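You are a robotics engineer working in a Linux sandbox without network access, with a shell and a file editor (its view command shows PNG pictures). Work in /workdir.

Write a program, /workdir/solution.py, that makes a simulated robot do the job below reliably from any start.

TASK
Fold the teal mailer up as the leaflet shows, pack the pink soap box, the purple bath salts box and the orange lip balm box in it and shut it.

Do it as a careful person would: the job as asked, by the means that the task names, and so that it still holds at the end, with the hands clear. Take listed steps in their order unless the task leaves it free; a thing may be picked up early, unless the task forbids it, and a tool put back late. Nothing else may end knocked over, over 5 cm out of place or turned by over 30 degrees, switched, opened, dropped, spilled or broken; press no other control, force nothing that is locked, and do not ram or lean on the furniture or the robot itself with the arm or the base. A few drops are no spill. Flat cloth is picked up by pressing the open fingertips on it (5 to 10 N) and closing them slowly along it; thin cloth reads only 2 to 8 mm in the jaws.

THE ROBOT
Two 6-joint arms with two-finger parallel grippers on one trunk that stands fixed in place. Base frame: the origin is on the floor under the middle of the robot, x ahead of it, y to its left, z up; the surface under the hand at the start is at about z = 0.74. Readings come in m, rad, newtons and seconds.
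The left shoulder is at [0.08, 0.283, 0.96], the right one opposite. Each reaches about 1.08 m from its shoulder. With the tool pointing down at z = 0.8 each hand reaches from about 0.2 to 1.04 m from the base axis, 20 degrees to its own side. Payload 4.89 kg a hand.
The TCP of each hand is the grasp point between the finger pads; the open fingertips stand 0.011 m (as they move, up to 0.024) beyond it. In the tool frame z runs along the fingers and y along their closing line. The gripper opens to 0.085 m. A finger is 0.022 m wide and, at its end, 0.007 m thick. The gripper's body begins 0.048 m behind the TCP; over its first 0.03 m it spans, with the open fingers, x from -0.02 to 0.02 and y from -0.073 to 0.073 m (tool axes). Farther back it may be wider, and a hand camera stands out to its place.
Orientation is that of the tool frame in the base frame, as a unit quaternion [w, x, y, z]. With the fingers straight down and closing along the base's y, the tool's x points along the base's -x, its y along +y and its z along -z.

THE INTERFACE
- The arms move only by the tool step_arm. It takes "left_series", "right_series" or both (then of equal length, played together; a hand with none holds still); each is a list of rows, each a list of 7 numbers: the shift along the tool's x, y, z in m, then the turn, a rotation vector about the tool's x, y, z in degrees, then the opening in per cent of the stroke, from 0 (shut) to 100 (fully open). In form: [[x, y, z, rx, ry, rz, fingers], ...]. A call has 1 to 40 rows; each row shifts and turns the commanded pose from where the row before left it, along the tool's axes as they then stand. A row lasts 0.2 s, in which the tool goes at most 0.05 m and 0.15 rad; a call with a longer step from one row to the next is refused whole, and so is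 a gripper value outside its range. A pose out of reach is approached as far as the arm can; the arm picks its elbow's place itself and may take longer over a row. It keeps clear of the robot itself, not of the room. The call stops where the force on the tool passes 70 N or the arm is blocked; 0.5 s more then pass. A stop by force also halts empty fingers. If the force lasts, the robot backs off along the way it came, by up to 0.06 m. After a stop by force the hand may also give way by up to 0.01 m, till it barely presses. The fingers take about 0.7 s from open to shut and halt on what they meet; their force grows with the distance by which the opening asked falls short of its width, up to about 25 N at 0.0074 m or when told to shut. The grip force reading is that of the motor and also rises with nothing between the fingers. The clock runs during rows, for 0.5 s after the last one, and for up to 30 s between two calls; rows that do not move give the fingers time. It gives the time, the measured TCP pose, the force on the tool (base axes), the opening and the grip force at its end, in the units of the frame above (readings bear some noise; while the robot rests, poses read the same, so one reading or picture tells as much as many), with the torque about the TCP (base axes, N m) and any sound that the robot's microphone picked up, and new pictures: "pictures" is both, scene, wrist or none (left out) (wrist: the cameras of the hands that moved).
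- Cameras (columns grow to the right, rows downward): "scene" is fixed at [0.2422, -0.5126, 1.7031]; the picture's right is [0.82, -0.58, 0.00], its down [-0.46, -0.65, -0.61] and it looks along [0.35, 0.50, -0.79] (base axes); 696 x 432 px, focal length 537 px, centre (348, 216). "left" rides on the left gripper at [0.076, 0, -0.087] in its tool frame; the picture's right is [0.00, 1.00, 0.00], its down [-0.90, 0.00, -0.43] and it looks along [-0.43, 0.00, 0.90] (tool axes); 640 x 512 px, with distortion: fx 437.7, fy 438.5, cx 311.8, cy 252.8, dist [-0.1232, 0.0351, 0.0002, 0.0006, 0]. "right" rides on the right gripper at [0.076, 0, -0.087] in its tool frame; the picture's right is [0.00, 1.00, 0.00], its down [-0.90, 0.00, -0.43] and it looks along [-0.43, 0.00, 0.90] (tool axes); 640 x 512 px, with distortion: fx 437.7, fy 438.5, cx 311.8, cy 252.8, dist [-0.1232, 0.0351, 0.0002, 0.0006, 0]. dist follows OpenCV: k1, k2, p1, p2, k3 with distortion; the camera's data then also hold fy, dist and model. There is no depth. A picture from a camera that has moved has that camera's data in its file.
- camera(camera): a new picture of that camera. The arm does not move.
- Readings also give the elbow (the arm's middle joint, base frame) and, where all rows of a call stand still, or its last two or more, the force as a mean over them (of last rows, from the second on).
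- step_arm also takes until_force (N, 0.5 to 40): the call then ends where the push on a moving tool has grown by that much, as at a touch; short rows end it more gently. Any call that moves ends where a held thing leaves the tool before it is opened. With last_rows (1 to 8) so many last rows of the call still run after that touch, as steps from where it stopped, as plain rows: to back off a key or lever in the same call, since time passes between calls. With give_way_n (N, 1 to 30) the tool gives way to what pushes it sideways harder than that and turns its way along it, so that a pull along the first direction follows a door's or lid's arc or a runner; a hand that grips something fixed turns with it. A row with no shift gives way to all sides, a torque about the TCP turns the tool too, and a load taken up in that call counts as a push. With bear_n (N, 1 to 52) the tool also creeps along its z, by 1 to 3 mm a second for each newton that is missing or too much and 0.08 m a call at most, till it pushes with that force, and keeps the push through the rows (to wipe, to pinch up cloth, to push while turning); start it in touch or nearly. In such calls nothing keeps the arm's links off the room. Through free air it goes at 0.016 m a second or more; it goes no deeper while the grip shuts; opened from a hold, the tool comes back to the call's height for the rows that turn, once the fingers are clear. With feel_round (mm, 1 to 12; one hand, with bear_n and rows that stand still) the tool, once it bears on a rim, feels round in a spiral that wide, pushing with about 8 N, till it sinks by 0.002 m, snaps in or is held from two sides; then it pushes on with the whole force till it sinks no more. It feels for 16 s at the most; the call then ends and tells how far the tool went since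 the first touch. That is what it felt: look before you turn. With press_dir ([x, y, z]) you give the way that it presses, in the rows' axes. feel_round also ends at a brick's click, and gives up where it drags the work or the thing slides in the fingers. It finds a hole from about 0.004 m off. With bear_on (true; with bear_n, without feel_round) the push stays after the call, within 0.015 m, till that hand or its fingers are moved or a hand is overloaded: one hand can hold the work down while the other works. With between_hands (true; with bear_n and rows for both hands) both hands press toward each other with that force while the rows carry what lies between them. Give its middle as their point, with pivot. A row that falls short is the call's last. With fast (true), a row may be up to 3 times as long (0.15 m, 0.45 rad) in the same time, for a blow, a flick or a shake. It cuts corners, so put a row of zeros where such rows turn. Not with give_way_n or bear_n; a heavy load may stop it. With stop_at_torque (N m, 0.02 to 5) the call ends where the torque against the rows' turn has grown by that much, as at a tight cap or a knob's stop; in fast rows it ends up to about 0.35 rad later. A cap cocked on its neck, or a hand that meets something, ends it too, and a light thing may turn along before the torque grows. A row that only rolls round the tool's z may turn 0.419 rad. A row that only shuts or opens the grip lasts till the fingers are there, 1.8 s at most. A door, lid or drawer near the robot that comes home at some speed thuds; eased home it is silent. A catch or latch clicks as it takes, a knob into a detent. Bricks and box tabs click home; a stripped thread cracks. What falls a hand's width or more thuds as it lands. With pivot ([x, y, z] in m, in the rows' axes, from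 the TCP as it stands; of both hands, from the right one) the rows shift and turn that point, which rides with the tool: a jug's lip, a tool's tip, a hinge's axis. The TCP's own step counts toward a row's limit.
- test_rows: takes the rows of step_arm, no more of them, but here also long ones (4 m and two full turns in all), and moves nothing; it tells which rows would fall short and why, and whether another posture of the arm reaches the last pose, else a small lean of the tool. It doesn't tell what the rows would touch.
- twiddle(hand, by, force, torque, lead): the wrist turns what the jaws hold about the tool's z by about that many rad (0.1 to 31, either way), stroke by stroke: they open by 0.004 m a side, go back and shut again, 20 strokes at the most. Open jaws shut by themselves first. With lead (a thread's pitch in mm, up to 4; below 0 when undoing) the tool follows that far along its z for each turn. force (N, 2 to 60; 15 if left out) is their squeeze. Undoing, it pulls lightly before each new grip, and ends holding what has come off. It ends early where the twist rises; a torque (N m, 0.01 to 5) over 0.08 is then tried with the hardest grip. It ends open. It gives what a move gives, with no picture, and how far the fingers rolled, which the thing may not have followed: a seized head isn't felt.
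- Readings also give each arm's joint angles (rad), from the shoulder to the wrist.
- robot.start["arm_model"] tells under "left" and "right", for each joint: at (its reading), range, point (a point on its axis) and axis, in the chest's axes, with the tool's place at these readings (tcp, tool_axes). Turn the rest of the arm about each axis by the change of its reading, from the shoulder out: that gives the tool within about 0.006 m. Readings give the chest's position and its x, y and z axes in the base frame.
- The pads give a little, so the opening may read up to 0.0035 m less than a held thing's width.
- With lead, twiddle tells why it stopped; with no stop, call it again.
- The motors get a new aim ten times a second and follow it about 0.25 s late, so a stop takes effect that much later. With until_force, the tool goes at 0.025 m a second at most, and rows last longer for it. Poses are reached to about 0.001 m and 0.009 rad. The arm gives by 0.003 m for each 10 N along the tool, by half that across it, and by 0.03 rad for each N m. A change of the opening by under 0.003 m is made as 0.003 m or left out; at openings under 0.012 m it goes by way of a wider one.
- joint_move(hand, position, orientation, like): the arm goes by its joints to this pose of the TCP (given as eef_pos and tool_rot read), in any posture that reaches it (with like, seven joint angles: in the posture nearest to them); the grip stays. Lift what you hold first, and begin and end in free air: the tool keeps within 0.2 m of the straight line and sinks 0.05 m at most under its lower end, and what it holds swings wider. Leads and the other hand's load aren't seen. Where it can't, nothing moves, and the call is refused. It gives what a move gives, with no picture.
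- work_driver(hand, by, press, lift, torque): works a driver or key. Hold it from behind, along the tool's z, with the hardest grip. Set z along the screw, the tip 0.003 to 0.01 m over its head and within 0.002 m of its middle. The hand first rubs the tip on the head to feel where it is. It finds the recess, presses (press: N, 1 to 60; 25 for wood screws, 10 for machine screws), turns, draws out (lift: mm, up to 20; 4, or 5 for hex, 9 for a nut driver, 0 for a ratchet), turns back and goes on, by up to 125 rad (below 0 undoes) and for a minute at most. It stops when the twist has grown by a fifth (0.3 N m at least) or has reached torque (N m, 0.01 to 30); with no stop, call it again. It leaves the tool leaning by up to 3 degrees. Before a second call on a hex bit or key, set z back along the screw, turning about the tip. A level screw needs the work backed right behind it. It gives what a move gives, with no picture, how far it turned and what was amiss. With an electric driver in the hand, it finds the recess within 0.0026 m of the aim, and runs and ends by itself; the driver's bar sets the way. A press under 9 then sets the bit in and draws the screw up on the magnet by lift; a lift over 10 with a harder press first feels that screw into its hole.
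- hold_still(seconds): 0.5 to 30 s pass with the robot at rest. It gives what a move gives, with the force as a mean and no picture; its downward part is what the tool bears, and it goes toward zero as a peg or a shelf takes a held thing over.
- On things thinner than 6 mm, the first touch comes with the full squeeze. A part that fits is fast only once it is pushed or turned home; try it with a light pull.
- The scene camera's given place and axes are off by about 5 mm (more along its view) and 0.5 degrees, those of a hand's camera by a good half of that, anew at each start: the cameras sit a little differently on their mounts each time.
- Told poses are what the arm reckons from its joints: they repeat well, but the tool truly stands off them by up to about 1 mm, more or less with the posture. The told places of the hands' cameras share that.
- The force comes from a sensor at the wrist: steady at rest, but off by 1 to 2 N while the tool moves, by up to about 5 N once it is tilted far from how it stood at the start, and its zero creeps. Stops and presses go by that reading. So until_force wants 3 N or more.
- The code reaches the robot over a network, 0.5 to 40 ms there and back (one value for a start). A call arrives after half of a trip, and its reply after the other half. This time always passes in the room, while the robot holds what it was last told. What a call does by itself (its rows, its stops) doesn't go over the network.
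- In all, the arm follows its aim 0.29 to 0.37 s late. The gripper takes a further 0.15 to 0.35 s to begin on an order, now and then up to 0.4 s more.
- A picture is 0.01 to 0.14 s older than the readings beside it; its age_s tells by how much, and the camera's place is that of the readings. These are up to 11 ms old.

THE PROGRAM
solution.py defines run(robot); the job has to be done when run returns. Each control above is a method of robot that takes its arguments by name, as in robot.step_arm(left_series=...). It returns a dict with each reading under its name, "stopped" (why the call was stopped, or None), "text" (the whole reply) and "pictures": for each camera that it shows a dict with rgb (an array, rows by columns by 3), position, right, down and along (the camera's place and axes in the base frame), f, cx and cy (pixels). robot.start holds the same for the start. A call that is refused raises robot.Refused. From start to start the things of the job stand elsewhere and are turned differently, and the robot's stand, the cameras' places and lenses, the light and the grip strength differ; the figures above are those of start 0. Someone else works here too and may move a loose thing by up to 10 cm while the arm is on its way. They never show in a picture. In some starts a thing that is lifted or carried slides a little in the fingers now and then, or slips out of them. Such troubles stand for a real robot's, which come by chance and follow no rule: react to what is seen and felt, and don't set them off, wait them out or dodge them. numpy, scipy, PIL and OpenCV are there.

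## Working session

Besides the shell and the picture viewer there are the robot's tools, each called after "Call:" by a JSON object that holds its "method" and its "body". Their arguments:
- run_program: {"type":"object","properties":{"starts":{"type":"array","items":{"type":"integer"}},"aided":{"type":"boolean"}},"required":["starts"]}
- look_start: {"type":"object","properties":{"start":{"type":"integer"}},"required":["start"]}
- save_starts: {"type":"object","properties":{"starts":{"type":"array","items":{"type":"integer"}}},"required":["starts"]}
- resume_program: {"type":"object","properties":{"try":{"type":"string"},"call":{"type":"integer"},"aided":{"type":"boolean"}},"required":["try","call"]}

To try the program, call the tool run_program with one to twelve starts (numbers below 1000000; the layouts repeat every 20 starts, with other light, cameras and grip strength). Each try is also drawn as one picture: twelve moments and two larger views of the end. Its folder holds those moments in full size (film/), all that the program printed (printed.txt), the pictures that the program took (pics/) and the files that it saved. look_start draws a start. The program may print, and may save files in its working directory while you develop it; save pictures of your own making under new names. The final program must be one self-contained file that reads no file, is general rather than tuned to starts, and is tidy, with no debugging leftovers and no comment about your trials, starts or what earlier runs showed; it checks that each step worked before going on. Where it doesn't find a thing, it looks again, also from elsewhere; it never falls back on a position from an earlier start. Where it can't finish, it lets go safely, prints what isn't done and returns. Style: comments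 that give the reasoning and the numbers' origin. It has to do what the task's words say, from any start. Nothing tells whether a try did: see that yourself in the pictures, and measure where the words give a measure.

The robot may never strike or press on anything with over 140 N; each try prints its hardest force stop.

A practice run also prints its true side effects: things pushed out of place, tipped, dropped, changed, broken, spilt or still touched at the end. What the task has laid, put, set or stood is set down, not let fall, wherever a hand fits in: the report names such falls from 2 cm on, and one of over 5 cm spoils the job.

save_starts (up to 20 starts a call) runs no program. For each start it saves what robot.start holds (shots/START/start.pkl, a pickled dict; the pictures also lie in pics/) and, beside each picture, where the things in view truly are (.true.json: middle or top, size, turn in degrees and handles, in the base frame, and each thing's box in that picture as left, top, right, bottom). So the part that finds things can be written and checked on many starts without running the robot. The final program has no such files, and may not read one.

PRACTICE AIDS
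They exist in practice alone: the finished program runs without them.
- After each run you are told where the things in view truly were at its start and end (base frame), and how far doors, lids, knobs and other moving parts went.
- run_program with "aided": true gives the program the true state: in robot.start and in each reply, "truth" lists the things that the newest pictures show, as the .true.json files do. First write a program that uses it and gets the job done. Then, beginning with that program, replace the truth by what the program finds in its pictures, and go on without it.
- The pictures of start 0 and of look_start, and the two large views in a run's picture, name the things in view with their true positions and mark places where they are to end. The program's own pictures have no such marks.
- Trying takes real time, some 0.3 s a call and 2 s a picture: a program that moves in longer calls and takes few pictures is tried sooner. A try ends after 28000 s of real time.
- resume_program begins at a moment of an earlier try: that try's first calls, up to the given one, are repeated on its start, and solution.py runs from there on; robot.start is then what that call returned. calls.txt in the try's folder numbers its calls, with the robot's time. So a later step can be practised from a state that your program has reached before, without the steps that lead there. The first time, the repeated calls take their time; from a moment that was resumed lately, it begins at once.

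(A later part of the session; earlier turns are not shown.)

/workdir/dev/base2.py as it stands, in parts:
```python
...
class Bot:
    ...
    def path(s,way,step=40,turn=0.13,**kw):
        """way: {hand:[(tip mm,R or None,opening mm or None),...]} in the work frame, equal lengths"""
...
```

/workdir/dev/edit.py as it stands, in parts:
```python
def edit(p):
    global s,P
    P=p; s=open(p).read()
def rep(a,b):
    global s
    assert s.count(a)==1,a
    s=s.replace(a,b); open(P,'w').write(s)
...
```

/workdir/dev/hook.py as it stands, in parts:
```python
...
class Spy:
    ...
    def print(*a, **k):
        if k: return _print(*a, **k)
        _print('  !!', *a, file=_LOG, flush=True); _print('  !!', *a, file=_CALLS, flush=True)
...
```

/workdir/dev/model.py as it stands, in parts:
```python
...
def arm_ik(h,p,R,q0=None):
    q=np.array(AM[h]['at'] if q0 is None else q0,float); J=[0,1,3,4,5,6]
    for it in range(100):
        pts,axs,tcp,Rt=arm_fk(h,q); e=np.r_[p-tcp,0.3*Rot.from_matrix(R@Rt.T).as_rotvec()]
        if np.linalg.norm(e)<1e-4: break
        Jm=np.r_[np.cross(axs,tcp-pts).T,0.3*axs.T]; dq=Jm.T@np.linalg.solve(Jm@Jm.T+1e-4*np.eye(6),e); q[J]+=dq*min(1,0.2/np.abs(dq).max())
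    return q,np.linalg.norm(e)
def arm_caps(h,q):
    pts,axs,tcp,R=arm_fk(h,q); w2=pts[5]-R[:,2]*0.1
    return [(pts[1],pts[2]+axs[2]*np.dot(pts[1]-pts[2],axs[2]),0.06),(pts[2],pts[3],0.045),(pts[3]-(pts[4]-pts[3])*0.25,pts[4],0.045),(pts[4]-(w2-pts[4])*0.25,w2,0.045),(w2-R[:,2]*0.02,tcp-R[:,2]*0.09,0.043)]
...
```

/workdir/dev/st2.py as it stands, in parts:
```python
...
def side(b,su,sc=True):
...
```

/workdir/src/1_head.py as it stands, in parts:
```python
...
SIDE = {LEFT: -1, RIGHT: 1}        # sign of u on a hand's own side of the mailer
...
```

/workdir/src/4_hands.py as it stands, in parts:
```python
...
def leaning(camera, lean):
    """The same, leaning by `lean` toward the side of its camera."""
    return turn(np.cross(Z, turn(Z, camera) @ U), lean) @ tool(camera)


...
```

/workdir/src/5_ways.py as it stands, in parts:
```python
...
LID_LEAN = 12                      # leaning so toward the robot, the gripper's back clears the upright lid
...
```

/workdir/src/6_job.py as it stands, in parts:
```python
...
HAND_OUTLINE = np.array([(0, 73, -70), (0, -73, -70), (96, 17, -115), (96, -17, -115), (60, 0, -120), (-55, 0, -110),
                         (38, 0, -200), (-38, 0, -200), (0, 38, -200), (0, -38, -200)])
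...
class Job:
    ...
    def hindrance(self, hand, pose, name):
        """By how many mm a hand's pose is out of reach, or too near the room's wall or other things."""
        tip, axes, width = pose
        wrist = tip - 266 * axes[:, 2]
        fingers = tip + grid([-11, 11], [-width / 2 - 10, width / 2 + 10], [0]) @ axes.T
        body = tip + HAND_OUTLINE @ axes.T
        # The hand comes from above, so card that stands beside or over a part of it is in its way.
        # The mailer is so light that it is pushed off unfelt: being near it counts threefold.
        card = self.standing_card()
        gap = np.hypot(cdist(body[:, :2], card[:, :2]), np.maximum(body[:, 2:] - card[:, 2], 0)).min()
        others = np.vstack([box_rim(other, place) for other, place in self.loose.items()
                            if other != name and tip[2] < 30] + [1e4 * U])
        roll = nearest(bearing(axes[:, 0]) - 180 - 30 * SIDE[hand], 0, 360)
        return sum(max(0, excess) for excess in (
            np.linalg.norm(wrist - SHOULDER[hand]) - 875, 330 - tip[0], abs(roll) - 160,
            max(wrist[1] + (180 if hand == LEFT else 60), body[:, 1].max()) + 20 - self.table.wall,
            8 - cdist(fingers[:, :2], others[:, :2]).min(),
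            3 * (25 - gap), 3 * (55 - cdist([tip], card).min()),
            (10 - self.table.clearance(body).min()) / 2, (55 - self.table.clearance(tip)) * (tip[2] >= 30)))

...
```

```bash
cd /workdir; grep -n -E '^\s*\[(39[0-9]|40[0-9])\]' runs/081_start34/moves.txt | cut -c1-220; sed -n 1,80p dev/hook.py
```

```text
124:[390] 903s pictures: L(820.4 -44.8 300.0) F(-0.6 -0.5 0.3) |  
125:[392] 905s pictures: L(750.1 -80.0 316.3) F(0.6 -0.7 1.0) |  
127:[394] 908s step_aside: R(421.0 -310.1 300.3) F(0.0 -0.3 -0.3) |  
128:[395] 910s pictures: L(820.8 -41.7 300.5) F(-0.7 -0.8 0.0) |  
129:[397] 911s pictures: L(750.7 -77.9 316.5) F(-0.2 0.4 0.5) |  
132:[399] 918s step_aside: L(419.9 309.9 299.3) F(-0.2 0.8 0.4) |  
133:[400] 924s pick: R(956.8 -39.1 34.3) F(-0.3 -1.3 -0.9) w53.9 |  
134:[401] 926s pick: R(953.3 -41.2 13.5) F(0.0 -1.5 -0.3) w53.9 |  
135:[402] 927s pick: R(953.5 -42.2 13.5) F(0.0 -1.0 -0.8) w29.7 |  
140:[403] 930s carry: R(809.4 219.3 39.5) F(0.0 -1.5 -1.1) w29.7 |  B=91 lid=6 
142:[404] 932s carry: R(809.7 219.4 10.7) F(-0.3 -1.4 -0.8) w29.7 |  lid=12 flap=19 
143:[405] 933s deliver: R(809.7 219.4 10.7) F(-0.2 -1.5 -0.9) w45.8 |  
144:[406] 936s withdraw: R(806.8 218.1 264.2) F(0.1 -1.6 -1.7) w45.8 |  lid=4 flap=14 
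145:[407] 938s pictures: L(537.8 91.4 315.2) F(0.2 0.4 0.2) R(538.8 -53.7 316.9) F(-0.1 -0.3 -0.6) |  
# ================= development hook (not part of the final program) =================
import pickle, base64, time, traceback, os
np.set_printoptions(precision=1, suppress=True, linewidth=200)
_LOG, _CALLS = open('log.txt', 'w'), open('moves.txt', 'w')
def log(*a):
    print(*a, file=_LOG, flush=True); print(*a, file=_CALLS, flush=True)
_print = print
SHORT = {n: {'front wall': 'F', 'back wall': 'B', 'lid': 'lid', 'flap': 'flap'}.get(n) or n[0].upper() + {'outer wall': 'o', 'wall top': 't', 'inner wall': 'i', 'back ear': 'Be', 'front ear': 'Fe', 'wing': 'w'}[n.split(' ', 1)[1]] for n in HINGES}
TNAME = {n: 'teal mailer ' + n.replace('flap', 'tuck flap').replace(' wing', ' lid wing') for n in HINGES}
class D: truth = {}; fresh = set(); n = 0; last_move = 0; shown = {}; looks = 0; stage = 0; job = None; mock = False; t = 0
def note(r):
    for t in r.get('truth', []):
        old = D.truth.get(t['name'])
        if old and (t['name'] in ITEMS or t['name'] == 'teal mailer') and np.linalg.norm(np.subtract(old['centre'], t['centre'])) > .015:
            _print(f"    ~ {t['name']} {fmt(1000 * np.subtract(t['centre'], old['centre']))} turn {t['yaw'] - old['yaw']:.0f} tilt {t.get('tilt')} call {D.n}", file=_CALLS, flush=True)
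        D.truth[t['name']] = t; D.fresh.add(t['name'])
def true_state():
    m = D.truth.get('teal mailer')
    if not m: return None
    yaw = m['yaw']; t = D.truth.get('teal mailer back wall')
    if t and 'axis' in t and 'teal mailer back wall' in D.fresh:
        a = nearest(bearing(t['axis']), yaw, 180)
        if abs(a - yaw) < 1.5: yaw = (a + yaw) / 2
    return {'x': m['centre'][0] * 1000, 'y': m['centre'][1] * 1000, 'yaw': yaw, **{n: D.truth[TNAME[n]]['now'] for n in HINGES if TNAME[n] in D.truth}}
class Spy:
    def __init__(s, robot): s.r = robot; s.start = robot.start; s.Refused = robot.Refused; note(robot.start)
    def __getattr__(s, name):
        def f(**kw):
            r = getattr(s.r, name)(**kw); D.n += 1; note(r)
            if name != 'camera': D.last_move = D.n; D.t = r['time_s']
            return r
        return f
def fmt(v): return '(' + ' '.join(f'{x:.1f}' for x in v) + ')'
_call = Hands.call
def call(self, control, **kw):
    _call(self, control, **kw); r = self.reading
    import sys
    f = sys._getframe(1)
    while f.f_code.co_name in ('move', 'move_both', 'press', 'grip', 'wait'): f = f.f_back
    T = true_state(); ch = ''
    if T:
        p = (np.array([T['x'], T['y'], 0]) - self.origin) @ self.frame
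        if self.origin.any(): ch = f"M({p[0]:.0f} {p[1]:.0f} {nearest(T['yaw'] - bearing(self.frame[:, 0]), 0, 360):.0f})" + (f" tilt{D.truth['teal mailer']['tilt']}" if D.truth['teal mailer'].get('tilt') else '')
        for n in HINGES:
            if n in T and abs(T[n] - D.shown.get(n, 0)) > 1.5: D.shown[n] = T[n]; ch += f' {SHORT[n]}={T[n]:.0f}'
    hs = ' '.join(f"{h[0].upper()}{fmt(self.tip(h, True))} F{fmt(self.force(h))}" + (f" w{self.opening(h):.1f}" if .5 < self.opening(h) < 84 else '') for h in SIDE if h + '_series' in kw or np.linalg.norm(self.force(h)) > 6)
    odd = [l[:150] for l in r['text'].split('\n') if 'heard' in l or 'as far as' in l] + ([r['stopped'][:75]] if r['stopped'] else [])
    line = f"[{D.n}] {r['time_s']:.0f}s {f.f_code.co_name}: {hs} | {ch} " + ' '.join(odd)
    _print(line, file=_CALLS, flush=True)
    if odd and 'left the tool' not in odd[-1] and 'grown' not in odd[-1]: _print('   ', line[:260], file=_LOG, flush=True)
Hands.call = call
def packed_views(views): return [(v.hand, {**v.raw, 'rgb': cv2.imencode('.png', v.raw['rgb'])[1]}) for v in views]
_vinit = View.__init__
def vinit(self, hand, picture):
    self.raw = picture; self.hand = hand
    if not D.mock: _vinit(self, hand, picture)
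View.__init__ = vinit
def save(kind, **kw):
    D.looks += 1
    if not D.mock: pickle.dump({**kw, 'truth': dict(D.truth), 'fresh': set(D.fresh), 'T': true_state()}, open(f'{D.looks:03d}_{kind}.pkl', 'wb'))
_pictures = Job.pictures
def pictures(self, aims):
    D.fresh = set(); return _pictures(self, aims)
Job.pictures = pictures
_find = Job.find_mailer
def find_mailer(self, views, span, spin):
    prior, expected, t0 = dict(self.state), dict(self.expected), time.process_time()
    if D.mock:
        self.state = {**self.state, **(expected if self.table else {k: v for k, v in true_state().items() if k in ('x', 'y', 'yaw')})}; self.expected = {}; return True
    ok = _find(self, views, span, spin); T = true_state(); S = self.state
    save('mailer', views=packed_views(views), prior=prior, expected=expected, got=dict(S), free=set(self.free), span=span, spin=spin)
    txt = f"  look {D.looks} (resume {D.last_move}) {'' if ok else 'LOST '}{time.process_time() - t0:.1f}s {fmt(pose_of(S))}"
    if T:
        T['yaw'] = nearest(T['yaw'], S['yaw'], 360); txt += f" err{fmt(pose_of(S) - pose_of(T))}"
        if not OVERRIDE:
            S, T, prior = ({**A, **{h + ' inner wall': A[h + ' inner wall'] + A.get(h + ' wall top', 0) for h in SIDE if h + ' inner wall' in A}} for A in (S, T, prior))
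        if D.truth['teal mailer'].get('tilt'): txt += f" TILT{D.truth['teal mailer']['tilt']}"
        txt += ''.join(f" {SHORT[n]}={T[n]:.0f}" + (f"({S[n] - T[n]:+.0f})" + '?' * (TNAME[n] not in D.fresh) if abs(S[n] - T[n]) > 2.5 and not OVERRIDE else '') for n in HINGES if n in T and (TNAME[n] in D.fresh or not OVERRIDE) and not (n.endswith('ear') and n not in self.free) and 'top' not in n and (abs(T[n] - prior[n]) > 2.5 or (abs(S[n] - T[n]) > 2.5 and not OVERRIDE)))
        if OVERRIDE:
            self.state = {**S, **expected, **{k: v for k, v in T.items() if k not in TNAME or TNAME[k] in D.fresh}}; self.expected = {}; ok = True
```

View /workdir/runs/081_start34/film.png

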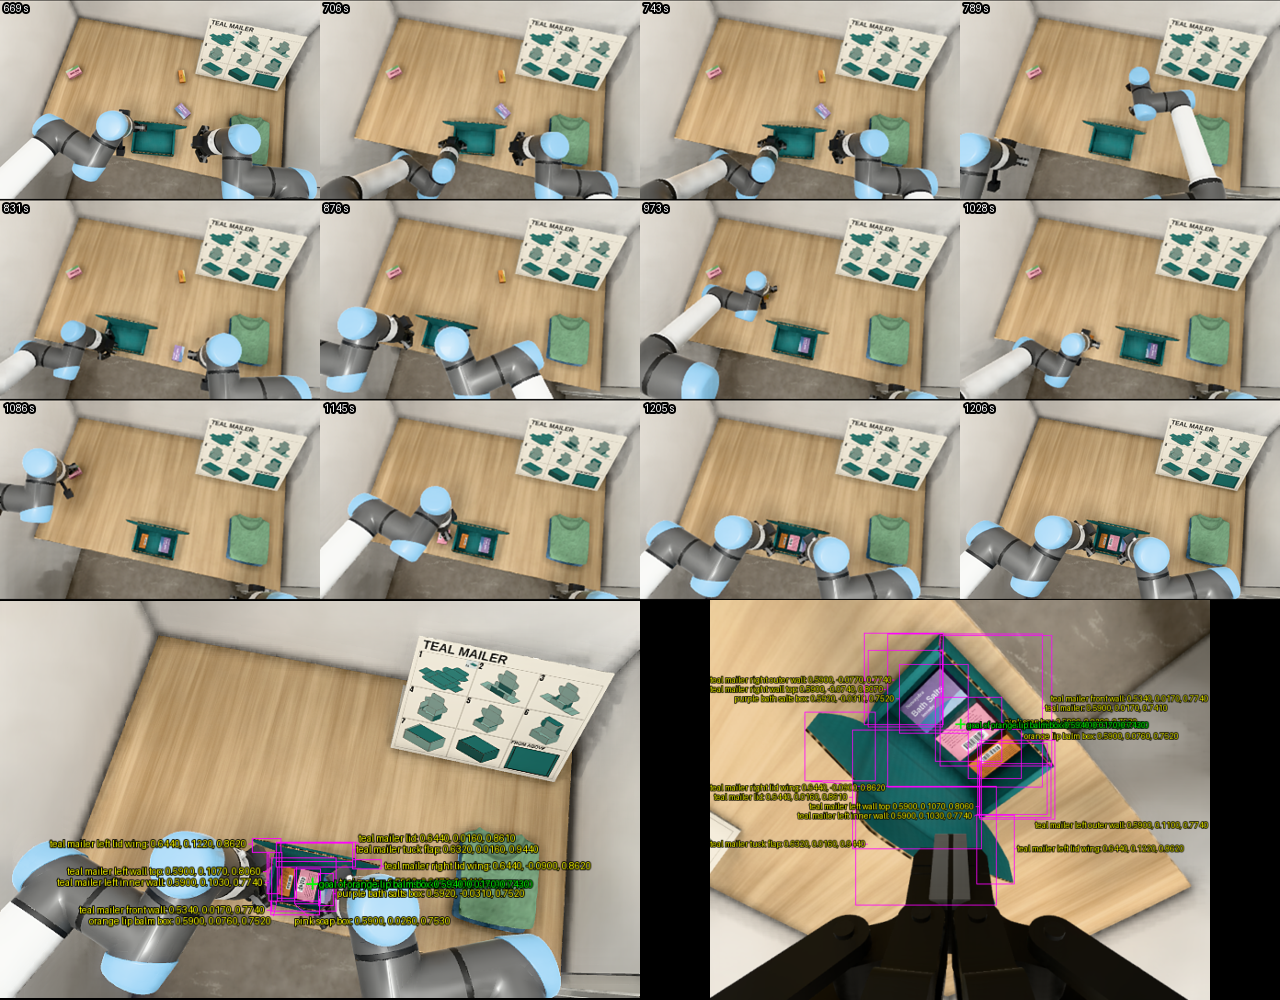

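```bash
cd /workdir; grep -A8 -E 'pack the orange' runs/069_start34/log.txt | cut -c1-160 | head -30; diff dev/6_job_079.py src/6_job.py | cut -c1-170 | grep -n -E 'packing_grasp|middle|cost|options|off_card|hindrance' ; sed -n 1,60p dev/chk.py | cut -c1-170
```

```text
  !! Stopped: lost sight of the mailer. Not done: pack the purple bath salts box, pack the orange lip balm box, pack the pink soap box, fold the right wing in, 
end [448] 1030s
28:>         middle = self.state['y'] if self.locked else self.work_places()[2, 1]
29:>         grasp = self.grasps(name, pose, [RIGHT if pose[1] < middle - INSIDE else LEFT], (0, 2), [LID_LEAN])[0]
45:>         off_card = cKDTree(self.standing_card()[:, :2]).query(paths)[0]
52:>             3 * (np.minimum(off_card[0], 70) - off_card.min(0))))
56:>         way is free, until the wing (130 mm from the middle) is clear of the hand (96 mm round the box)."""
60:>         def cost(place):
66:>         self.pull(min((np.array([start[0], self.loose[name][1] + by, start[2]]) for by in (250, -250)), key=cost))
import sys; sys.path.insert(0,'/workdir/dev')
import os; os.chdir('/tmp')
exec(open('/workdir/dev/base2.py').read()); exec(open('/workdir/dev/st.py').read())
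import model as m
def H(p,R,w): return (np.array(p,float)+R[:,2]*(24.2-tipz(w)*1000),R,w)
def gap(a,b):
    a=H(*a);b=H(*b); d=m.dist_boxes(m.grip_points(*a),*b); k=min(d,key=lambda k:d[k].min()); d2=m.dist_boxes(m.grip_points(*b),*a); k2=min(d2,key=lambda k:d2[k].min())
    return round(float(min(d[k].min(),d2[k2].min())),1),k2,k
def clr(A,h,lim=8): return m.clearance(A,*H(*h),lim)
QS={'left':None,'right':None}
def ik(h,wp,O=(0.44,0.15)):
    p,R,w=wp; M=rot(Z,-90); Rb=M@R; tcp=np.array([*O,0.74])+M@np.array(p,float)/1000-Rb[:,2]*tipz(w)
    q,e=m.arm_ik(h,tcp,Rb,QS[h]); 
    if e<1e-3: QS[h]=q
    return q,e
def room(h,q):
    P=m.cap_pts(m.arm_caps(h,q)); return dict(ymax=round(max(p[1]+r for p,r in P),3),ymin=round(min(p[1]-r for p,r in P),3),zmin=round(min(p[2]-r for p,r in P)-.74,3))
def show(items,name='m'):
    ims=[np.vstack([m.render(A,[H(*h) for h in hs],view=v,size=330,scale=0.75) for v in ((-35,25),(0,0),(0,90))]) for A,hs in items]
    cv2.imwrite(f'/workdir/view/{name}.png',np.hstack(ims))
```

```bash
cd /workdir; cat dev/mock.py | cut -c1-190; cat src/4_hands.py | sed -n 1,210p
```

```text
"""Kinematic stand-in for the robot: checks row limits, reach and room."""
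import sys,os,pickle,json,glob,copy,numpy as np
sys.path.insert(0,'/workdir/dev')
import model as m
from scipy.spatial.transform import Rotation as Rot
class Refused(Exception): pass
class Mock:
    Refused=Refused
    def __init__(s,n):
        s.k=n; s.said=set(); s.start=pickle.load(open(f'/workdir/shots/{n}/start.pkl','rb')); T={}
        for f in glob.glob(f'/workdir/shots/{n}/pics/*.true.json'):
            for t in json.load(open(f))['things']: T[t['name']]=t
        s.start['truth']=list(T.values()); s.r=copy.deepcopy(s.start); s.n=0; s.lim={}; s.tag=''
        s.P={h:(np.array(s.r[h+'_eef_pos']),Rot.from_quat(np.roll(s.r[h+'_tool_rot'],-1)).as_matrix()) for h in('left','right')}
    def say(s,what,*a):
        if (what,s.tag) not in s.said and len(s.said)<4: s.said.add((what,s.tag)); print(' ',what,s.n,s.tag,*a)
    def step_arm(s,**kw):
        s.n+=1; s.r=dict(s.r,stopped=None,text='click'*((kw.get('bear_n') or 0)>50),pictures={}); N=None; Q={h:[(s.r[h+'_joint angles'],*s.P[h],s.r[h+'_width']*1000)] for h in s.P}
        for h in s.P:
            rows=kw.get(h+'_series')
            if rows is None: continue
            assert 1<=len(rows)<=40 and N in(None,len(rows)); N=len(rows); json.dumps(rows)
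            p,R=s.P[h]; q=s.r[h+'_joint angles']
            for r in rows:
                assert np.linalg.norm(r[:3])<=.0501 and np.linalg.norm(np.radians(r[3:6]))<=(.419 if r[3]==r[4]==0 else .1501) and 0<=r[6]<=100,r
                p=p+R@r[:3]; R=R@Rot.from_rotvec(r[3:6],degrees=True).as_matrix()
                q,e=m.arm_ik(h,p,R,q)
                if e>2e-3: s.say('REACH',h,p.round(3),round(e,3)); break
                Q[h].append((q,p,R,r[6]*.85))
                C=m.cap_pts(m.arm_caps(h,q)); y=max(a[1]+b for a,b in C)
                if y>s.lim.get('y',(0,))[0]: s.lim['y']=(round(y,3),s.n,s.tag)
                rg=m.AM[h]['range']
                if any(not rg[i][0]<=q[i]<=rg[i][1] for i in(0,1,3,4,5,6)): s.say('RANGE',h,np.round(q,2)); break
            Q[h]=Q[h][1:] or Q[h]; s.P[h]=p,R; s.r.update({h+'_eef_pos':p,h+'_tool_rot':np.roll(Rot.from_matrix(R).as_quat(),1),h+'_width':rows[-1][6]*.00085+(.0027 if len(rows)==1 and round
        for k in range(N):
            qs=[Q[h][min(k,len(Q[h])-1)] for h in s.P]
            if k%2 and k<N-1: continue
            g=m.arms_gap(qs[0][0],qs[1][0])
            if g<.012: s.say('ARMS','',round(g,3))
            if np.linalg.norm(qs[0][1]-qs[1][1])<.25:
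                H=[((p+R[:,2]*.0242)*1000,R,w) for q,p,R,w in qs]; g=min(m.hands_gap(*H),m.hands_gap(*H[::-1]))
                if g<8: s.say('HANDS','',round(g,1))
        s.r['time_s']+=.2*N+.5; return s.r
    def mock_table(s,Table):
        import cv2
        T={t['name']:t for t in s.start['truth']}; n=s.k
        e={3:.2,5:.2,15:.3,4:.35,18:.4,6:.5,9:.5,11:.5,7:.3,8:.2,12:.3,17:.2,19:.3,14:.45,16:.4}.get(n,.3)*1000; wall=650 if n in(6,11,1,12,14,16,2,10) else 590
        class Fake(Table):
            def __init__(t,*a):
                t.front,t.wall=e,wall; X,Y=np.meshgrid(t.X,t.Y,indexing='ij')
                free=(Y<wall)&(X<e+700)&~((X>e+80)&(X<e+330)&(Y<wall-900))&~((X>e+480)&(Y<-130))
                t.room=5*cv2.distanceTransform(np.uint8(free),cv2.DIST_L2,5)
        s.wall=wall; return Fake
    def hold_still(s,seconds): s.r=dict(s.r,time_s=s.r['time_s']+seconds); return s.r
    def camera(s,camera): return dict(pictures={camera:s.start['pictures'][camera]},truth=s.r['truth'],text='')
if __name__=='__main__':
    import runpy; import tempfile; os.chdir(tempfile.mkdtemp())
    for n in [a for a in sys.argv[1:] if a!='-v']:
        r=Mock(int(n)); runpy.run_path('/workdir/solution.py')['run'](r); print(n,'ok',r.n,round(r.r['time_s']),r.wall,r.lim); [print(l,end='') for l in open('log.txt') if '-v' in sys.argv o
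# ------------------------------------------------------------------ moving the hands

# A waypoint: the point between the fingertips' ends, the tool's axes, the opening. None: as before.
Pose = namedtuple('Pose', 'tip axes width', defaults=(None, None, None))
STROKE = 85.0


def tip_length(width):
    """From the TCP to the fingertips' ends. The fingers swing on 57.3 mm links, which gives the
    told 11 mm when open and 24 mm when shut."""
    return np.sqrt(57.3 ** 2 - (width / 2 - 5.4) ** 2) - 32.7


def swing_between(a, b):
    """The shortest rotation vector (degrees) that takes direction a to direction b."""
    across = np.cross(a, b)
    return unit(across) * np.degrees(np.arctan2(np.linalg.norm(across), a @ b))


def tool(camera, lean_u=0, lean_v=0):
    """Axes of a tool that points down, its camera toward the bearing `camera`, its upper end leaning
    toward +u and +v. The fingers close across the camera's bearing."""
    down = -unit(np.array([np.tan(np.radians(lean_u)), np.tan(np.radians(lean_v)), 1]))
    return turn(swing_between(-Z, down), 1) @ turn(Z, camera) @ np.diag([1.0, -1.0, -1.0])


def leaning(camera, lean):
    """The same, leaning by `lean` toward the side of its camera."""
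    return turn(np.cross(Z, turn(Z, camera) @ U), lean) @ tool(camera)


def looking_at(target, eye):
    """The shut hand with its camera at eye. The part of the picture that the fingers leave free has
    its middle 17 degrees off the tool's axis; the target is put there."""
    back = np.subtract(eye, target)
    axes = leaning(bearing(back), 90 - bearing((np.hypot(*back[:2]), back[2])) - 17)
    return Pose(eye + axes @ (-76, 0, 87 + tip_length(0)), axes, 0)


class Hands:
    """Turns waypoints into the rows of step_arm, and keeps track of what the arms were told."""

    def __init__(self, robot):
        self.robot, self.reading = robot, robot.start
        self.clicked = False
        self.width = {hand: min(self.opening(hand), STROKE) for hand in SIDE}
        self.aim = {hand: self.measured(hand) for hand in SIDE}
        self.work_in()

    def work_in(self, x=0, y=0, yaw=0):
        """Choose the frame of waypoints and readings; the room's if none is given."""
        self.origin, self.frame = np.array([x, y, 0.0]), turn(Z, yaw)

    def in_room(self, pose):
        return Pose(self.origin + self.frame @ pose.tip, self.frame @ pose.axes, pose.width)

    def measured(self, hand):
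        return (np.asarray(self.reading[hand + '_eef_pos']) * 1000 - TABLE * Z,
                Rotation.from_quat(np.roll(self.reading[hand + '_tool_rot'], -1)).as_matrix())

    def opening(self, hand):
        return self.reading[hand + '_width'] * 1000

    def force(self, hand):
        return self.reading[hand + '_force'] @ self.frame

    def tip(self, hand, felt=False):
        """Where the fingertips were told to be, or (felt) where they are."""
        tcp, axes = self.measured(hand) if felt else self.aim[hand]
        return (tcp + axes[:, 2] * tip_length(self.width[hand]) - self.origin) @ self.frame

    def rows(self, hand, start, goal, count):
        """Rows from one pose (in the room) to the next, and the pose after each."""
        swing, roll = self.split_turn(hand, start.axes, goal.axes)
        rows, poses = [], [start]
        for share in np.arange(1, count + 1) / count:
            old = poses[-1]
            new = Pose(start.tip + share * (goal.tip - start.tip),
                       turn(swing, share) @ start.axes @ turn(Z, roll * share),
                       start.width + share * (goal.width - start.width))
            shift = (self.tcp(new) - self.tcp(old)) @ old.axes / 1000
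            spin = Rotation.from_matrix(old.axes.T @ new.axes).as_rotvec(degrees=True)
            rows.append([*shift.tolist(), *spin.tolist(), float(np.clip(100 * new.width / STROKE, 0, 100))])
            poses.append(new)
        return rows, poses[1:]

    @staticmethod
    def tcp(pose):
        return pose.tip - pose.axes[:, 2] * tip_length(pose.width)

    @staticmethod
    def split_turn(hand, start, goal):
        """A turn as a swing of the tool's axis and a roll about it. The last joint ends where the
        camera points ahead and a little inward, so the roll goes the way that does not pass there."""
        swing = swing_between(start[:, 2], goal[:, 2])
        roll = bearing((turn(swing, 1) @ start).T @ goal[:, 0])
        middle = 180 + 30 * SIDE[hand]
        before, after = (nearest(bearing(turn(swing_between(axes[:, 2], -Z), 1) @ axes[:, 0]), middle, 360)
                         for axes in (start, goal))
        return swing, nearest(roll, before - after, 360)

    def move(self, hand, way, **options):
        return self.move_both({hand: way}, **options)

    def move_both(self, ways, step=40, bear=None, stay=False, touch=None, carrying=False):
        """Go through the waypoints, at most `step` a row. bear: (force, direction) to press with
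        meanwhile, and to stay with afterwards. touch: force at which to stop; tells whether it did."""
        now = {hand: Pose(self.origin + self.frame @ self.tip(hand), self.aim[hand][1], self.width[hand])
               for hand in ways}
        rows, poses, legs = {hand: [] for hand in ways}, {hand: [] for hand in ways}, []
        for leg in range(max(map(len, ways.values()))):
            goals, count = {}, 1
            for hand, way in ways.items():
                old, (tip, axes, width) = now[hand], way[min(leg, len(way) - 1)]
                new = goals[hand] = Pose(old.tip if tip is None else self.origin + self.frame @ tip,
                                         old.axes if axes is None else self.frame @ axes,
                                         old.width if width is None else width)
                swing, roll = self.split_turn(hand, old.axes, new.axes)
                angle, length = np.hypot(np.linalg.norm(swing), roll), np.linalg.norm(new.tip - old.tip)
                travel = length + 0.45 * angle + abs(tip_length(new.width) - tip_length(old.width))
                # A row may move the TCP by 50 mm and turn it by 8.6 degrees. Sinking by 18 mm a row,
                # the arm stops softly enough on anything that should not be there.
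                sinking = old.tip[2] - new.tip[2] if new.tip[2] < 200 else 0
                count = max(count, int(np.ceil(max(length / step, angle / 8, travel / 48, sinking / 18) - 1e-6)))
            for hand in ways:
                more_rows, more_poses = self.rows(hand, now[hand], goals[hand], count)
                rows[hand] += more_rows
                poses[hand] += more_poses
            now, legs = goals, legs + [leg] * count

        options = {'until_force': touch} if touch else {}
        if bear:
            axes = self.aim[next(iter(ways))][1]
            options = {'bear_n': bear[0], 'press_dir': (self.frame @ bear[1] @ axes).tolist(), 'bear_on': stay}
        for first in range(0, len(legs), 40):
            self.call(self.robot.step_arm, **{hand + '_series': rows[hand][first:first + 40] for hand in ways},
                      **options)
            stopped = self.reading['stopped'] or ''
            fell_short = 'as far as' in self.reading['text']
            row = re.search(r'row (\d+)', stopped)
            last = min(first + (int(row[1]) if row else 40), len(legs)) - 1
            for hand in ways:
                pose = poses[hand][last]
                self.aim[hand], self.width[hand] = (self.tcp(pose), pose.axes), pose.width
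            for hand in SIDE if stopped else ways:
                self.correct_aim(hand, always=bool(bear or stopped or fell_short))
            if 'left the tool' in stopped and not carrying:     # card that came off the fingers
                rest = {hand: way[min(legs[last], len(way) - 1):] for hand, way in ways.items()}
                rest = {hand: [Pose(way[0].tip, *self.kept(ways[hand], legs[last]))] + way[1:]
                        for hand, way in rest.items()}
                return self.move_both(rest, step, bear, stay, touch)
            if touch and stopped and 'left the tool' not in stopped:
                return True
            if stopped or fell_short:
                raise Blocked(stopped or 'out of reach')
        return False

    @staticmethod
    def kept(way, leg):
        """The axes and the opening that hold at a waypoint."""
        return [next((pose[k] for pose in way[leg::-1] if pose[k] is not None), None) for k in (1, 2)]

    def correct_aim(self, hand, always):
        """Pressing and stops shift the arm's aim. It lies beyond the measured pose by the arm's give:
        0.18 mm a newton across the tool and twice that along it."""
        tcp, axes = self.measured(hand)
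        force = np.asarray(self.reading[hand + '_force'])
        aim, (told, told_axes) = tcp - 0.18 * (force + axes[:, 2] * (axes[:, 2] @ force)), self.aim[hand]
        free = np.linalg.norm(force) < 3
        askew = np.degrees(Rotation.from_matrix(told_axes.T @ axes).magnitude()) > (1 if free else 4)
        self.aim[hand] = (aim if always or (free and np.linalg.norm(aim - told) > 1.5) else told,
                          axes if askew else told_axes)

    def call(self, control, **arguments):
        self.reading = control(**arguments)
        self.clicked |= 'click' in self.reading['text']

    def grip(self, hand, width):
        self.call(self.robot.step_arm, **{hand + '_series': [[0] * 6 + [100 * min(width, STROKE) / STROKE]]})
        self.width[hand] = min(width, STROKE)

    def press(self, hand, force, rows=4, direction=-Z, stay=True):
        self.move(hand, [Pose()] * rows, bear=(force, direction), stay=stay)

    def wait(self, seconds):
        self.call(self.robot.hold_still, seconds=seconds)

    def hold(self, hand, place, axes, width, force=35, brace=0):
        """Press the fingertips on the card at place, and keep them there. The arm's give also pushes
        them sideways, which would make the card creep: that push is taken out, or set to brace (N, along v)."""
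        tip = place + (width / 2 * abs(axes[2, 1]) + 11 * abs(axes[2, 0])) * Z    # the lowest corner touches
        self.move(hand, [Pose(tip + 32 * Z - 8 * V * (width == 0), axes, width)])
        if self.move(hand, [Pose(tip + 4 * Z)], step=5, touch=15):
            raise Blocked('the holding hand met something above its place')
        self.press(hand, force)
        for _ in range(2):
            aside = self.force(hand) * (1, 1, 0) + brace * V
            if np.linalg.norm(aside) < 2.5:
                break
            self.move(hand, [Pose(self.tip(hand) + aside / 4), Pose(), Pose()], bear=(force, -Z), stay=True)

    def rising(self, hand, height):
        """Waypoints that first take all load off the fingertips and then go straight up."""
        tip = self.tip(hand, felt=True)
        return [Pose(tip + Z), Pose(tip + 5 * Z), Pose(tip + max(height - tip[2], 5) * Z)]

    def picture(self, hand):
        return View(hand, self.robot.camera(camera=hand)['pictures'][hand])
```

```bash
cd /workdir; grep -n -A22 'def arm_caps' dev/model.py | cut -c1-200; grep -n -A12 'def arm_ik' dev/model.py | cut -c1-200; cat > /tmp/w.py <<'E'
import sys; sys.path.insert(0,'/workdir/dev')
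import model as m, numpy as np
src=''.join(open(f'/workdir/src/{n}').read() for n in sorted(__import__('os').listdir('/workdir/src'))[:5]); exec(src)
np.set_printoptions(precision=0,suppress=True,linewidth=200)
print('LID_LEAN',LID_LEAN)
for h,tip in (('right',(850,-40,36)),('right',(809,219,36)),('right',(800,-150,36)),('right',(600,-200,36)),('left',(809,219,36)),('left',(800,0,36)),('left',(700,400,36))):
  for lean in (0,12,28):
    R=leaning(180,lean); tcp=(np.array(tip)-R[:,2]*20)/1000+(0,0,.74)
    q,e=m.arm_ik(h,tcp,R,None); C=m.arm_caps(h,q)
    print(h,tip,lean,round(e,3),' | '.join(f"{np.array(c[0])*1000-(0,0,740)-(tip[0],tip[1],0)}>{np.array(c[1])*1000-(0,0,740)-(tip[0],tip[1],0)} r{c[2]*1000:.0f}" for c in C[-4:-1]))
E
python3 /tmp/w.py
```

```text
112:def arm_caps(h,q):
113-    pts,axs,tcp,R=arm_fk(h,q); w2=pts[5]-R[:,2]*0.1
114-    return [(pts[1],pts[2]+axs[2]*np.dot(pts[1]-pts[2],axs[2]),0.06),(pts[2],pts[3],0.045),(pts[3]-(pts[4]-pts[3])*0.25,pts[4],0.045),(pts[4]-(w2-pts[4])*0.25,w2,0.045),(w2-R[:,2]*0.02,tcp-R[:,2]*
115-def cap_pts(caps): return [(a+(b-a)*t,r) for a,b,r in caps for t in np.linspace(0,1,7)]
116-def arms_gap(qa,qb):
117-    A=cap_pts(arm_caps('left',qa));B=cap_pts(arm_caps('right',qb))
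118-    return min(np.linalg.norm(a-b)-r-s for a,r in A for b,s in B)
105:def arm_ik(h,p,R,q0=None):
106-    q=np.array(AM[h]['at'] if q0 is None else q0,float); J=[0,1,3,4,5,6]
107-    for it in range(100):
108-        pts,axs,tcp,Rt=arm_fk(h,q); e=np.r_[p-tcp,0.3*Rot.from_matrix(R@Rt.T).as_rotvec()]
109-        if np.linalg.norm(e)<1e-4: break
110-        Jm=np.r_[np.cross(axs,tcp-pts).T,0.3*axs.T]; dq=Jm.T@np.linalg.solve(Jm@Jm.T+1e-4*np.eye(6),e); q[J]+=dq*min(1,0.2/np.abs(dq).max())
111-    return q,np.linalg.norm(e)
112-def arm_caps(h,q):
113-    pts,axs,tcp,R=arm_fk(h,q); w2=pts[5]-R[:,2]*0.1
114-    return [(pts[1],pts[2]+axs[2]*np.dot(pts[1]-pts[2],axs[2]),0.06),(pts[2],pts[3],0.045),(pts[3]-(pts[4]-pts[3])*0.25,pts[4],0.045),(pts[4]-(w2-pts[4])*0.25,w2,0.045),(w2-R[:,2]*0.02,tcp-R[:,2]*
115-def cap_pts(caps): return [(a+(b-a)*t,r) for a,b,r in caps for t in np.linspace(0,1,7)]
116-def arms_gap(qa,qb):
117-    A=cap_pts(arm_caps('left',qa));B=cap_pts(arm_caps('right',qb))
LID_LEAN 12
right (850, -40, 36) 0 0.0 [-422. -261.  396.]>[ -59. -151.  298.] r45 | [ -50. -181.  298.]>[-96. -29. 298.] r45 | [-120.  -36.  298.]>[ -0.   0. 298.] r45
right (850, -40, 36) 12 0.0 [-446. -261.  439.]>[-109. -151.  272.] r45 | [ -99. -181.  272.]>[-148.  -30.  272.] r45 | [-171.  -38.  267.]>[-55.   0. 292.] r45
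right (850, -40, 36) 28 0.0 [-460. -255.  457.]>[-165. -150.  222.] r45 | [-154. -180.  222.]>[-207.  -30.  222.] r45 | [-228.  -38.  211.]>[-123.    0.  267.] r45
right (809, 219, 36) 0 0.054 [-396. -407.  267.]>[ -66. -197.  289.] r45 | [ -49. -223.  289.]>[-134.  -90.  289.] r45 | [-155. -103.  288.]>[-50. -36. 293.] r45
right (809, 219, 36) 12 0.019 [-404. -395.  268.]>[ -81. -173.  272.] r45 | [ -63. -200.  272.]>[-153.  -69.  272.] r45 | [-173.  -82.  267.]>[-72. -13. 291.] r45
right (809, 219, 36) 28 0.0 [-424. -386.  324.]>[-120. -157.  228.] r45 | [-101. -182.  228.]>[-197.  -55.  228.] r45 | [-215.  -69.  218.]>[-123.   -0.  267.] r45
right (800, -150, 36) 0 0.0 [-415. -204.  486.]>[ -76. -143.  298.] r45 | [ -70. -174.  298.]>[-99. -18. 298.] r45 | [-123.  -22.  298.]>[ -0.   0. 298.] r45
right (800, -150, 36) 12 0.0 [-434. -203.  507.]>[-126. -143.  272.] r45 | [-120. -174.  272.]>[-151.  -19.  272.] r45 | [-175.  -23.  267.]>[-55.   0. 292.] r45
right (800, -150, 36) 28 0.0 [-440. -198.  512.]>[-183. -143.  221.] r45 | [-176. -174.  221.]>[-210.  -19.  221.] r45 | [-232.  -23.  210.]>[-123.    0.  267.] r45
right (600, -200, 36) 0 0.0 [-336. -181.  591.]>[ -79. -141.  298.] r45 | [ -74. -172.  298.]>[-99. -15. 298.] r45 | [-124.  -19.  298.]>[ -0.   0. 298.] r45
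right (600, -200, 36) 12 0.0 [-346. -179.  596.]>[-129. -142.  272.] r45 | [-124. -173.  272.]>[-151.  -17.  272.] r45 | [-175.  -21.  267.]>[-55.   0. 292.] r45
right (600, -200, 36) 28 0.0 [-328. -170.  585.]>[-185. -142.  221.] r45 | [-179. -173.  221.]>[-210.  -17.  221.] r45 | [-232.  -22.  209.]>[-123.    0.  267.] r45
left (809, 219, 36) 0 0.0 [-426.  165.  494.]>[-88. 135. 298.] r45 | [-86. 167. 298.]>[-100.    9.  298.] r45 | [-125.   11.  298.]>[ -0.   0. 298.] r45
left (809, 219, 36) 12 0.0 [-445.  165.  515.]>[-140.  136.  272.] r45 | [-137.  167.  272.]>[-152.    9.  272.] r45 | [-176.   12.  267.]>[-54.  -0. 292.] r45
left (809, 219, 36) 28 0.0 [-450.  162.  520.]>[-198.  136.  221.] r45 | [-194.  167.  221.]>[-211.    9.  221.] r45 | [-233.   12.  209.]>[-123.   -0.  267.] r45
left (800, 0, 36) 0 0.0 [-395.  284.  428.]>[-49. 154. 298.] r45 | [-38. 184. 298.]>[-94.  35. 298.] r45 | [-117.   44.  298.]>[ -0.   0. 298.] r45
left (800, 0, 36) 12 0.0 [-418.  283.  461.]>[-98. 154. 273.] r45 | [-86. 184. 273.]>[-146.   37.  273.] r45 | [-168.   46.  268.]>[-55.   0. 292.] r45
left (800, 0, 36) 28 0.0 [-431.  275.  473.]>[-154.  153.  224.] r45 | [-141.  182.  224.]>[-205.   37.  224.] r45 | [-226.   46.  213.]>[-123.    0.  267.] r45
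left (700, 400, 36) 0 0.0 [-400.   57.  569.]>[-121.  107.  298.] r45 | [-127.  138.  298.]>[-98. -18. 298.] r45 | [-123.  -22.  298.]>[  0.  -0. 298.] r45
left (700, 400, 36) 12 0.0 [-415.   58.  579.]>[-175.  105.  272.] r45 | [-181.  137.  272.]>[-151.  -19.  272.] r45 | [-175.  -24.  267.]>[-54.  -0. 292.] r45
left (700, 400, 36) 28 0.0 [-407.   66.  573.]>[-238.  104.  221.] r45 | [-245.  135.  221.]>[-210.  -20.  221.] r45 | [-231.  -25.  210.]>[-123.   -0.  267.] r45
```

```bash
cd /workdir; cp src/6_job.py dev/6_job_081.py; cat > /tmp/e.py <<'E'
exec(open('/workdir/dev/edit.py').read())
edit('/workdir/src/6_job.py')
rep('''        body = tip + HAND_OUTLINE @ axes.T
''','''        body = tip + HAND_OUTLINE @ axes.T
        # The next two joints, 45 mm in radius, lie 110 mm toward the robot and up to 170 mm to the arm's side.
        joints = wrist + 110 * np.cross(V, axes[:, 2]) - np.outer((0, 85, 170), SIDE[hand] * V)
''')
rep('''        gap = np.hypot(cdist(body[:, :2], card[:, :2]), np.maximum(body[:, 2:] - card[:, 2], 0)).min()
''','''        gap = min(np.hypot(cdist(part[:, :2], card[:, :2]), np.maximum(part[:, 2:] - card[:, 2], 0)).min() - bulk
                  for part, bulk in ((body, 0), (joints, 30)))
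''')
E
python3 /tmp/e.py; cat dev/edit.py; cat dev/mockall; dev/mk; (python3 dev/mock.py -v 14 | grep -E 'pick|==.*pack|ok' ); cp src/6_job.py /tmp/new6.py; cp dev/6_job_081.py src/6_job.py; dev/mk; (python3 dev/mock.py -v 14 | grep -E 'pick|==.*pack|ok' );  cp /tmp/new6.py src/6_job.py; dev/mk
```

```text
def edit(p):
    global s,P
    P=p; s=open(p).read()
def rep(a,b):
    global s
    assert s.count(a)==1,a
    s=s.replace(a,b); open(P,'w').write(s)
def between(a,b,new):
    global s
    i=s.index(a); j=s.index(b,i); s=s[:i]+new+s[j:]; open(P,'w').write(s)
#!/bin/bash
cd /workdir; (python3 dev/mock.py 0 1 2 3 4 5 6 7 8 9 > /tmp/a.txt 2>&1 &  python3 dev/mock.py 10 11 12 13 14 15 16 17 18 19 > /tmp/b.txt 2>&1; wait); cat /tmp/a.txt /tmp/b.txt | python3 -c "
import sys,re
ok=[]
for l in sys.stdin:
    m=re.match(r'(\d+) ok (\d+) (\d+) (\d+) .*?\(([\d.]+)\), (\d+)',l)
    if m:
        ok.append(f'{m[1]}:{m[3]}s/{int(m[4])-float(m[5])*1000:.0f}')
        if len(ok)>1 or True: pend=globals().get('pend',[]); [print(m[1],x) for x in pend]; pend=[]
    elif '!!' in l or 'Error' in l or 'File' in l: print(' ^',l[:130].rstrip())
    else: globals().setdefault('pend',[]).append(l[:120].rstrip())
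print(*ok); [print(x) for x in globals().get('pend',[])]"
14 ok 458 901 650 {'y': (np.float64(0.62), 399, 'pack the pink soap box')}
  pick purple right span 46 cam 97 lean 0 at (735.0 -48.0 -83.0)
== pack the purple bath salts box [399] 660s
  pick purple right span 46 cam 97 lean -12 at (730.0 -120.0 -83.0)
== pack the orange lip balm box [416] 689s
  pick orange right span 30 cam -162 lean -28 at (953.0 -42.0 18.0)
== pack the orange lip balm box [437] 713s
  pick orange right span 30 cam -162 lean -12 at (910.0 -40.0 18.0)
== pack the pink soap box [454] 739s
  pick pink left span 70 cam -135 lean -28 at (861.0 505.0 135.0)
== pack the pink soap box [475] 765s
  pick pink left span 46 cam -90 lean -12 at (870.0 440.0 90.0)
14 ok 458 901 650 {'y': (np.float64(0.62), 399, 'pack the pink soap box')}
  pick purple right span 46 cam 97 lean 0 at (735.0 -48.0 -83.0)
== pack the purple bath salts box [399] 660s
  pick purple right span 46 cam 97 lean -12 at (730.0 -120.0 -83.0)
== pack the orange lip balm box [416] 689s
  pick orange right span 30 cam -162 lean -28 at (953.0 -42.0 18.0)
== pack the orange lip balm box [437] 713s
  pick orange right span 30 cam -162 lean -12 at (910.0 -40.0 18.0)
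== pack the pink soap box [454] 739s
  pick pink left span 70 cam -135 lean -28 at (861.0 505.0 135.0)
== pack the pink soap box [475] 765s
  pick pink left span 46 cam -90 lean -12 at (870.0 440.0 90.0)
```

```bash
cd /workdir; ls runs/081_start34/*.pkl | head -40 | xargs -n1 basename | tr '\n' ' '; sed -n 80,150p dev/hook.py | cut -c1-220
```

```text
001_job.pkl 001_mailer.pkl 002_again.pkl 003_card.pkl 004_job.pkl 004_mailer.pkl 005_item.pkl 006_item.pkl 007_job.pkl 007_mailer.pkl 008_item.pkl 009_item.pkl 010_job.pkl 010_mailer.pkl 011_item.pkl 012_item.pkl 013_job.pkl 013_mailer.pkl 014_item.pkl 015_job.pkl 015_mailer.pkl 016_item.pkl 017_item.pkl 018_item.pkl 019_job.pkl 019_mailer.pkl 020_job.pkl 020_mailer.pkl 021_item.pkl 022_item.pkl 023_job.pkl 023_mailer.pkl 024_item.pkl 025_item.pkl 026_job.pkl 026_mailer.pkl 027_item.pkl 028_item.pkl 029_job.pkl 029_mailer.pkl             self.state = {**S, **expected, **{k: v for k, v in T.items() if k not in TNAME or TNAME[k] in D.fresh}}; self.expected = {}; ok = True
    else: txt += ''.join(f" {SHORT[n]}={S[n]:.0f}" for n in HINGES if abs(S[n] - prior[n]) > 2.5)
    log(txt)
    if self.table: pickle.dump((D.stage, D.n, D.last_move, {k: v for k, v in vars(self).items() if k not in ('hands', 'views', 'table', 'last_look', 'balked')}, {**vars(self.table), 'room': np.int8(np.clip(self.table.roo
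    return ok
Job.find_mailer = find_mailer
_again = Job.look_again
def look_again(self, hand):
    if D.mock: return
    D.fresh = set(); a = pose_of(self.state); prior = dict(self.state); got = []; _p = self.hands.picture
    self.hands.picture = lambda h: got.append(_p(h)) or got[-1]
    try: _again(self, hand)
    finally:
        del self.hands.picture
        T = true_state(); b = pose_of(self.state); save('again', views=packed_views(got), prior=prior, got=dict(self.state))
        if T: T['yaw'] = nearest(T['yaw'], b[2], 360)
        log(f'  again {D.looks} moved{fmt(b - a)}' + (f' err{fmt(b - pose_of(T))}' if T else ''))
Job.look_again = look_again
_card_at = Job.card_at
def card_at(self, hand, spots):
    if D.mock: return False
    got = []; _p = self.hands.picture
    self.hands.picture = lambda h: got.append(_p(h)) or got[-1]
    try: r = _card_at(self, hand, spots)
    finally: del self.hands.picture
    v = got[0]; px = v.project(carried(spots, pose_of(self.state)), self.state); save('card', views=packed_views(got), px=px)
    log(f'  card_at {D.looks} {v.pick(v.vote, px).mean():.2f}'); return r
Job.card_at = card_at
_find_item = find_item
def find_item(item, views, state, around, span, **o):
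    name = next(n for n in ITEMS if ITEMS[n] is item); t = D.truth.get(name)
    true = t and np.array([t['centre'][0] * 1000, t['centre'][1] * 1000, t['yaw']])
    if D.mock:
        if span == 90: return np.array([*around, 0]) if D.carried == name else None
        return D.job.loose.get(name, true)
    got = _find_item(item, views, state, around, span, **o)
    save('item', views=packed_views(views), name=name, state=dict(state), around=around, span=span, got=got)
    if got is None: txt = 'none'
    else:
        txt = fmt(got)
        if t: true[2] = nearest(true[2], got[2], 180); txt += ' err' + fmt(got - true)
    if span != 90 or got is not None or D.carried == name: log(f'  item {D.looks} {name.split()[0]} span {span}: {txt}')
    if OVERRIDE and t and name in D.fresh: return true if np.abs(true[:2] - around).max() < span else None
    return got
D.carried = None
_pick = Job.pick
def pick(self, name, hand, axes, span):
    log(f'  pick {name.split()[0]} {hand} span {span} cam {bearing(axes[:, 0]):.0f} lean {np.degrees(np.arcsin(axes[2, 0])):.0f} at {fmt(self.loose[name])}')
    h = _pick(self, name, hand, axes, span); D.carried = name
    if not D.mock: log(f"    held w{self.hands.opening(hand):.1f} f{self.hands.reading[hand + '_grasp_force']}")
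    return h
Job.pick = pick
_stages = Job.stages
def stages(self):
    log(f'table front {self.table.front:.0f} wall {self.table.wall:.0f} places', self.work_places().tolist())
    def spy(i, step):
        def attempt():
            D.stage = i; D.carried = None; log(f'== {step.name} [{D.n}] {D.t:.0f}s'); SPY.r.tag = step.name
            if STOP_AT and STOP_AT in step.name: raise SystemExit
            step.attempt()
        return step._replace(attempt=attempt)
    return [[spy(i, s) for s in stage] for i, stage in enumerate(_stages(self))][D.stage:]
Job.stages = stages
_cal = Job.calibrate
def calibrate(self):
    if D.mock:
        global fit_edges, on_teal
        fit_edges, on_teal = (lambda s, *a: s), (lambda *a: 1)
    _cal(self); log('  mounts', fmt([self.state[k] for k in MOUNT_SPREAD]), self.calibrated)
Job.calibrate = calibrate
SPLIT = {}
```

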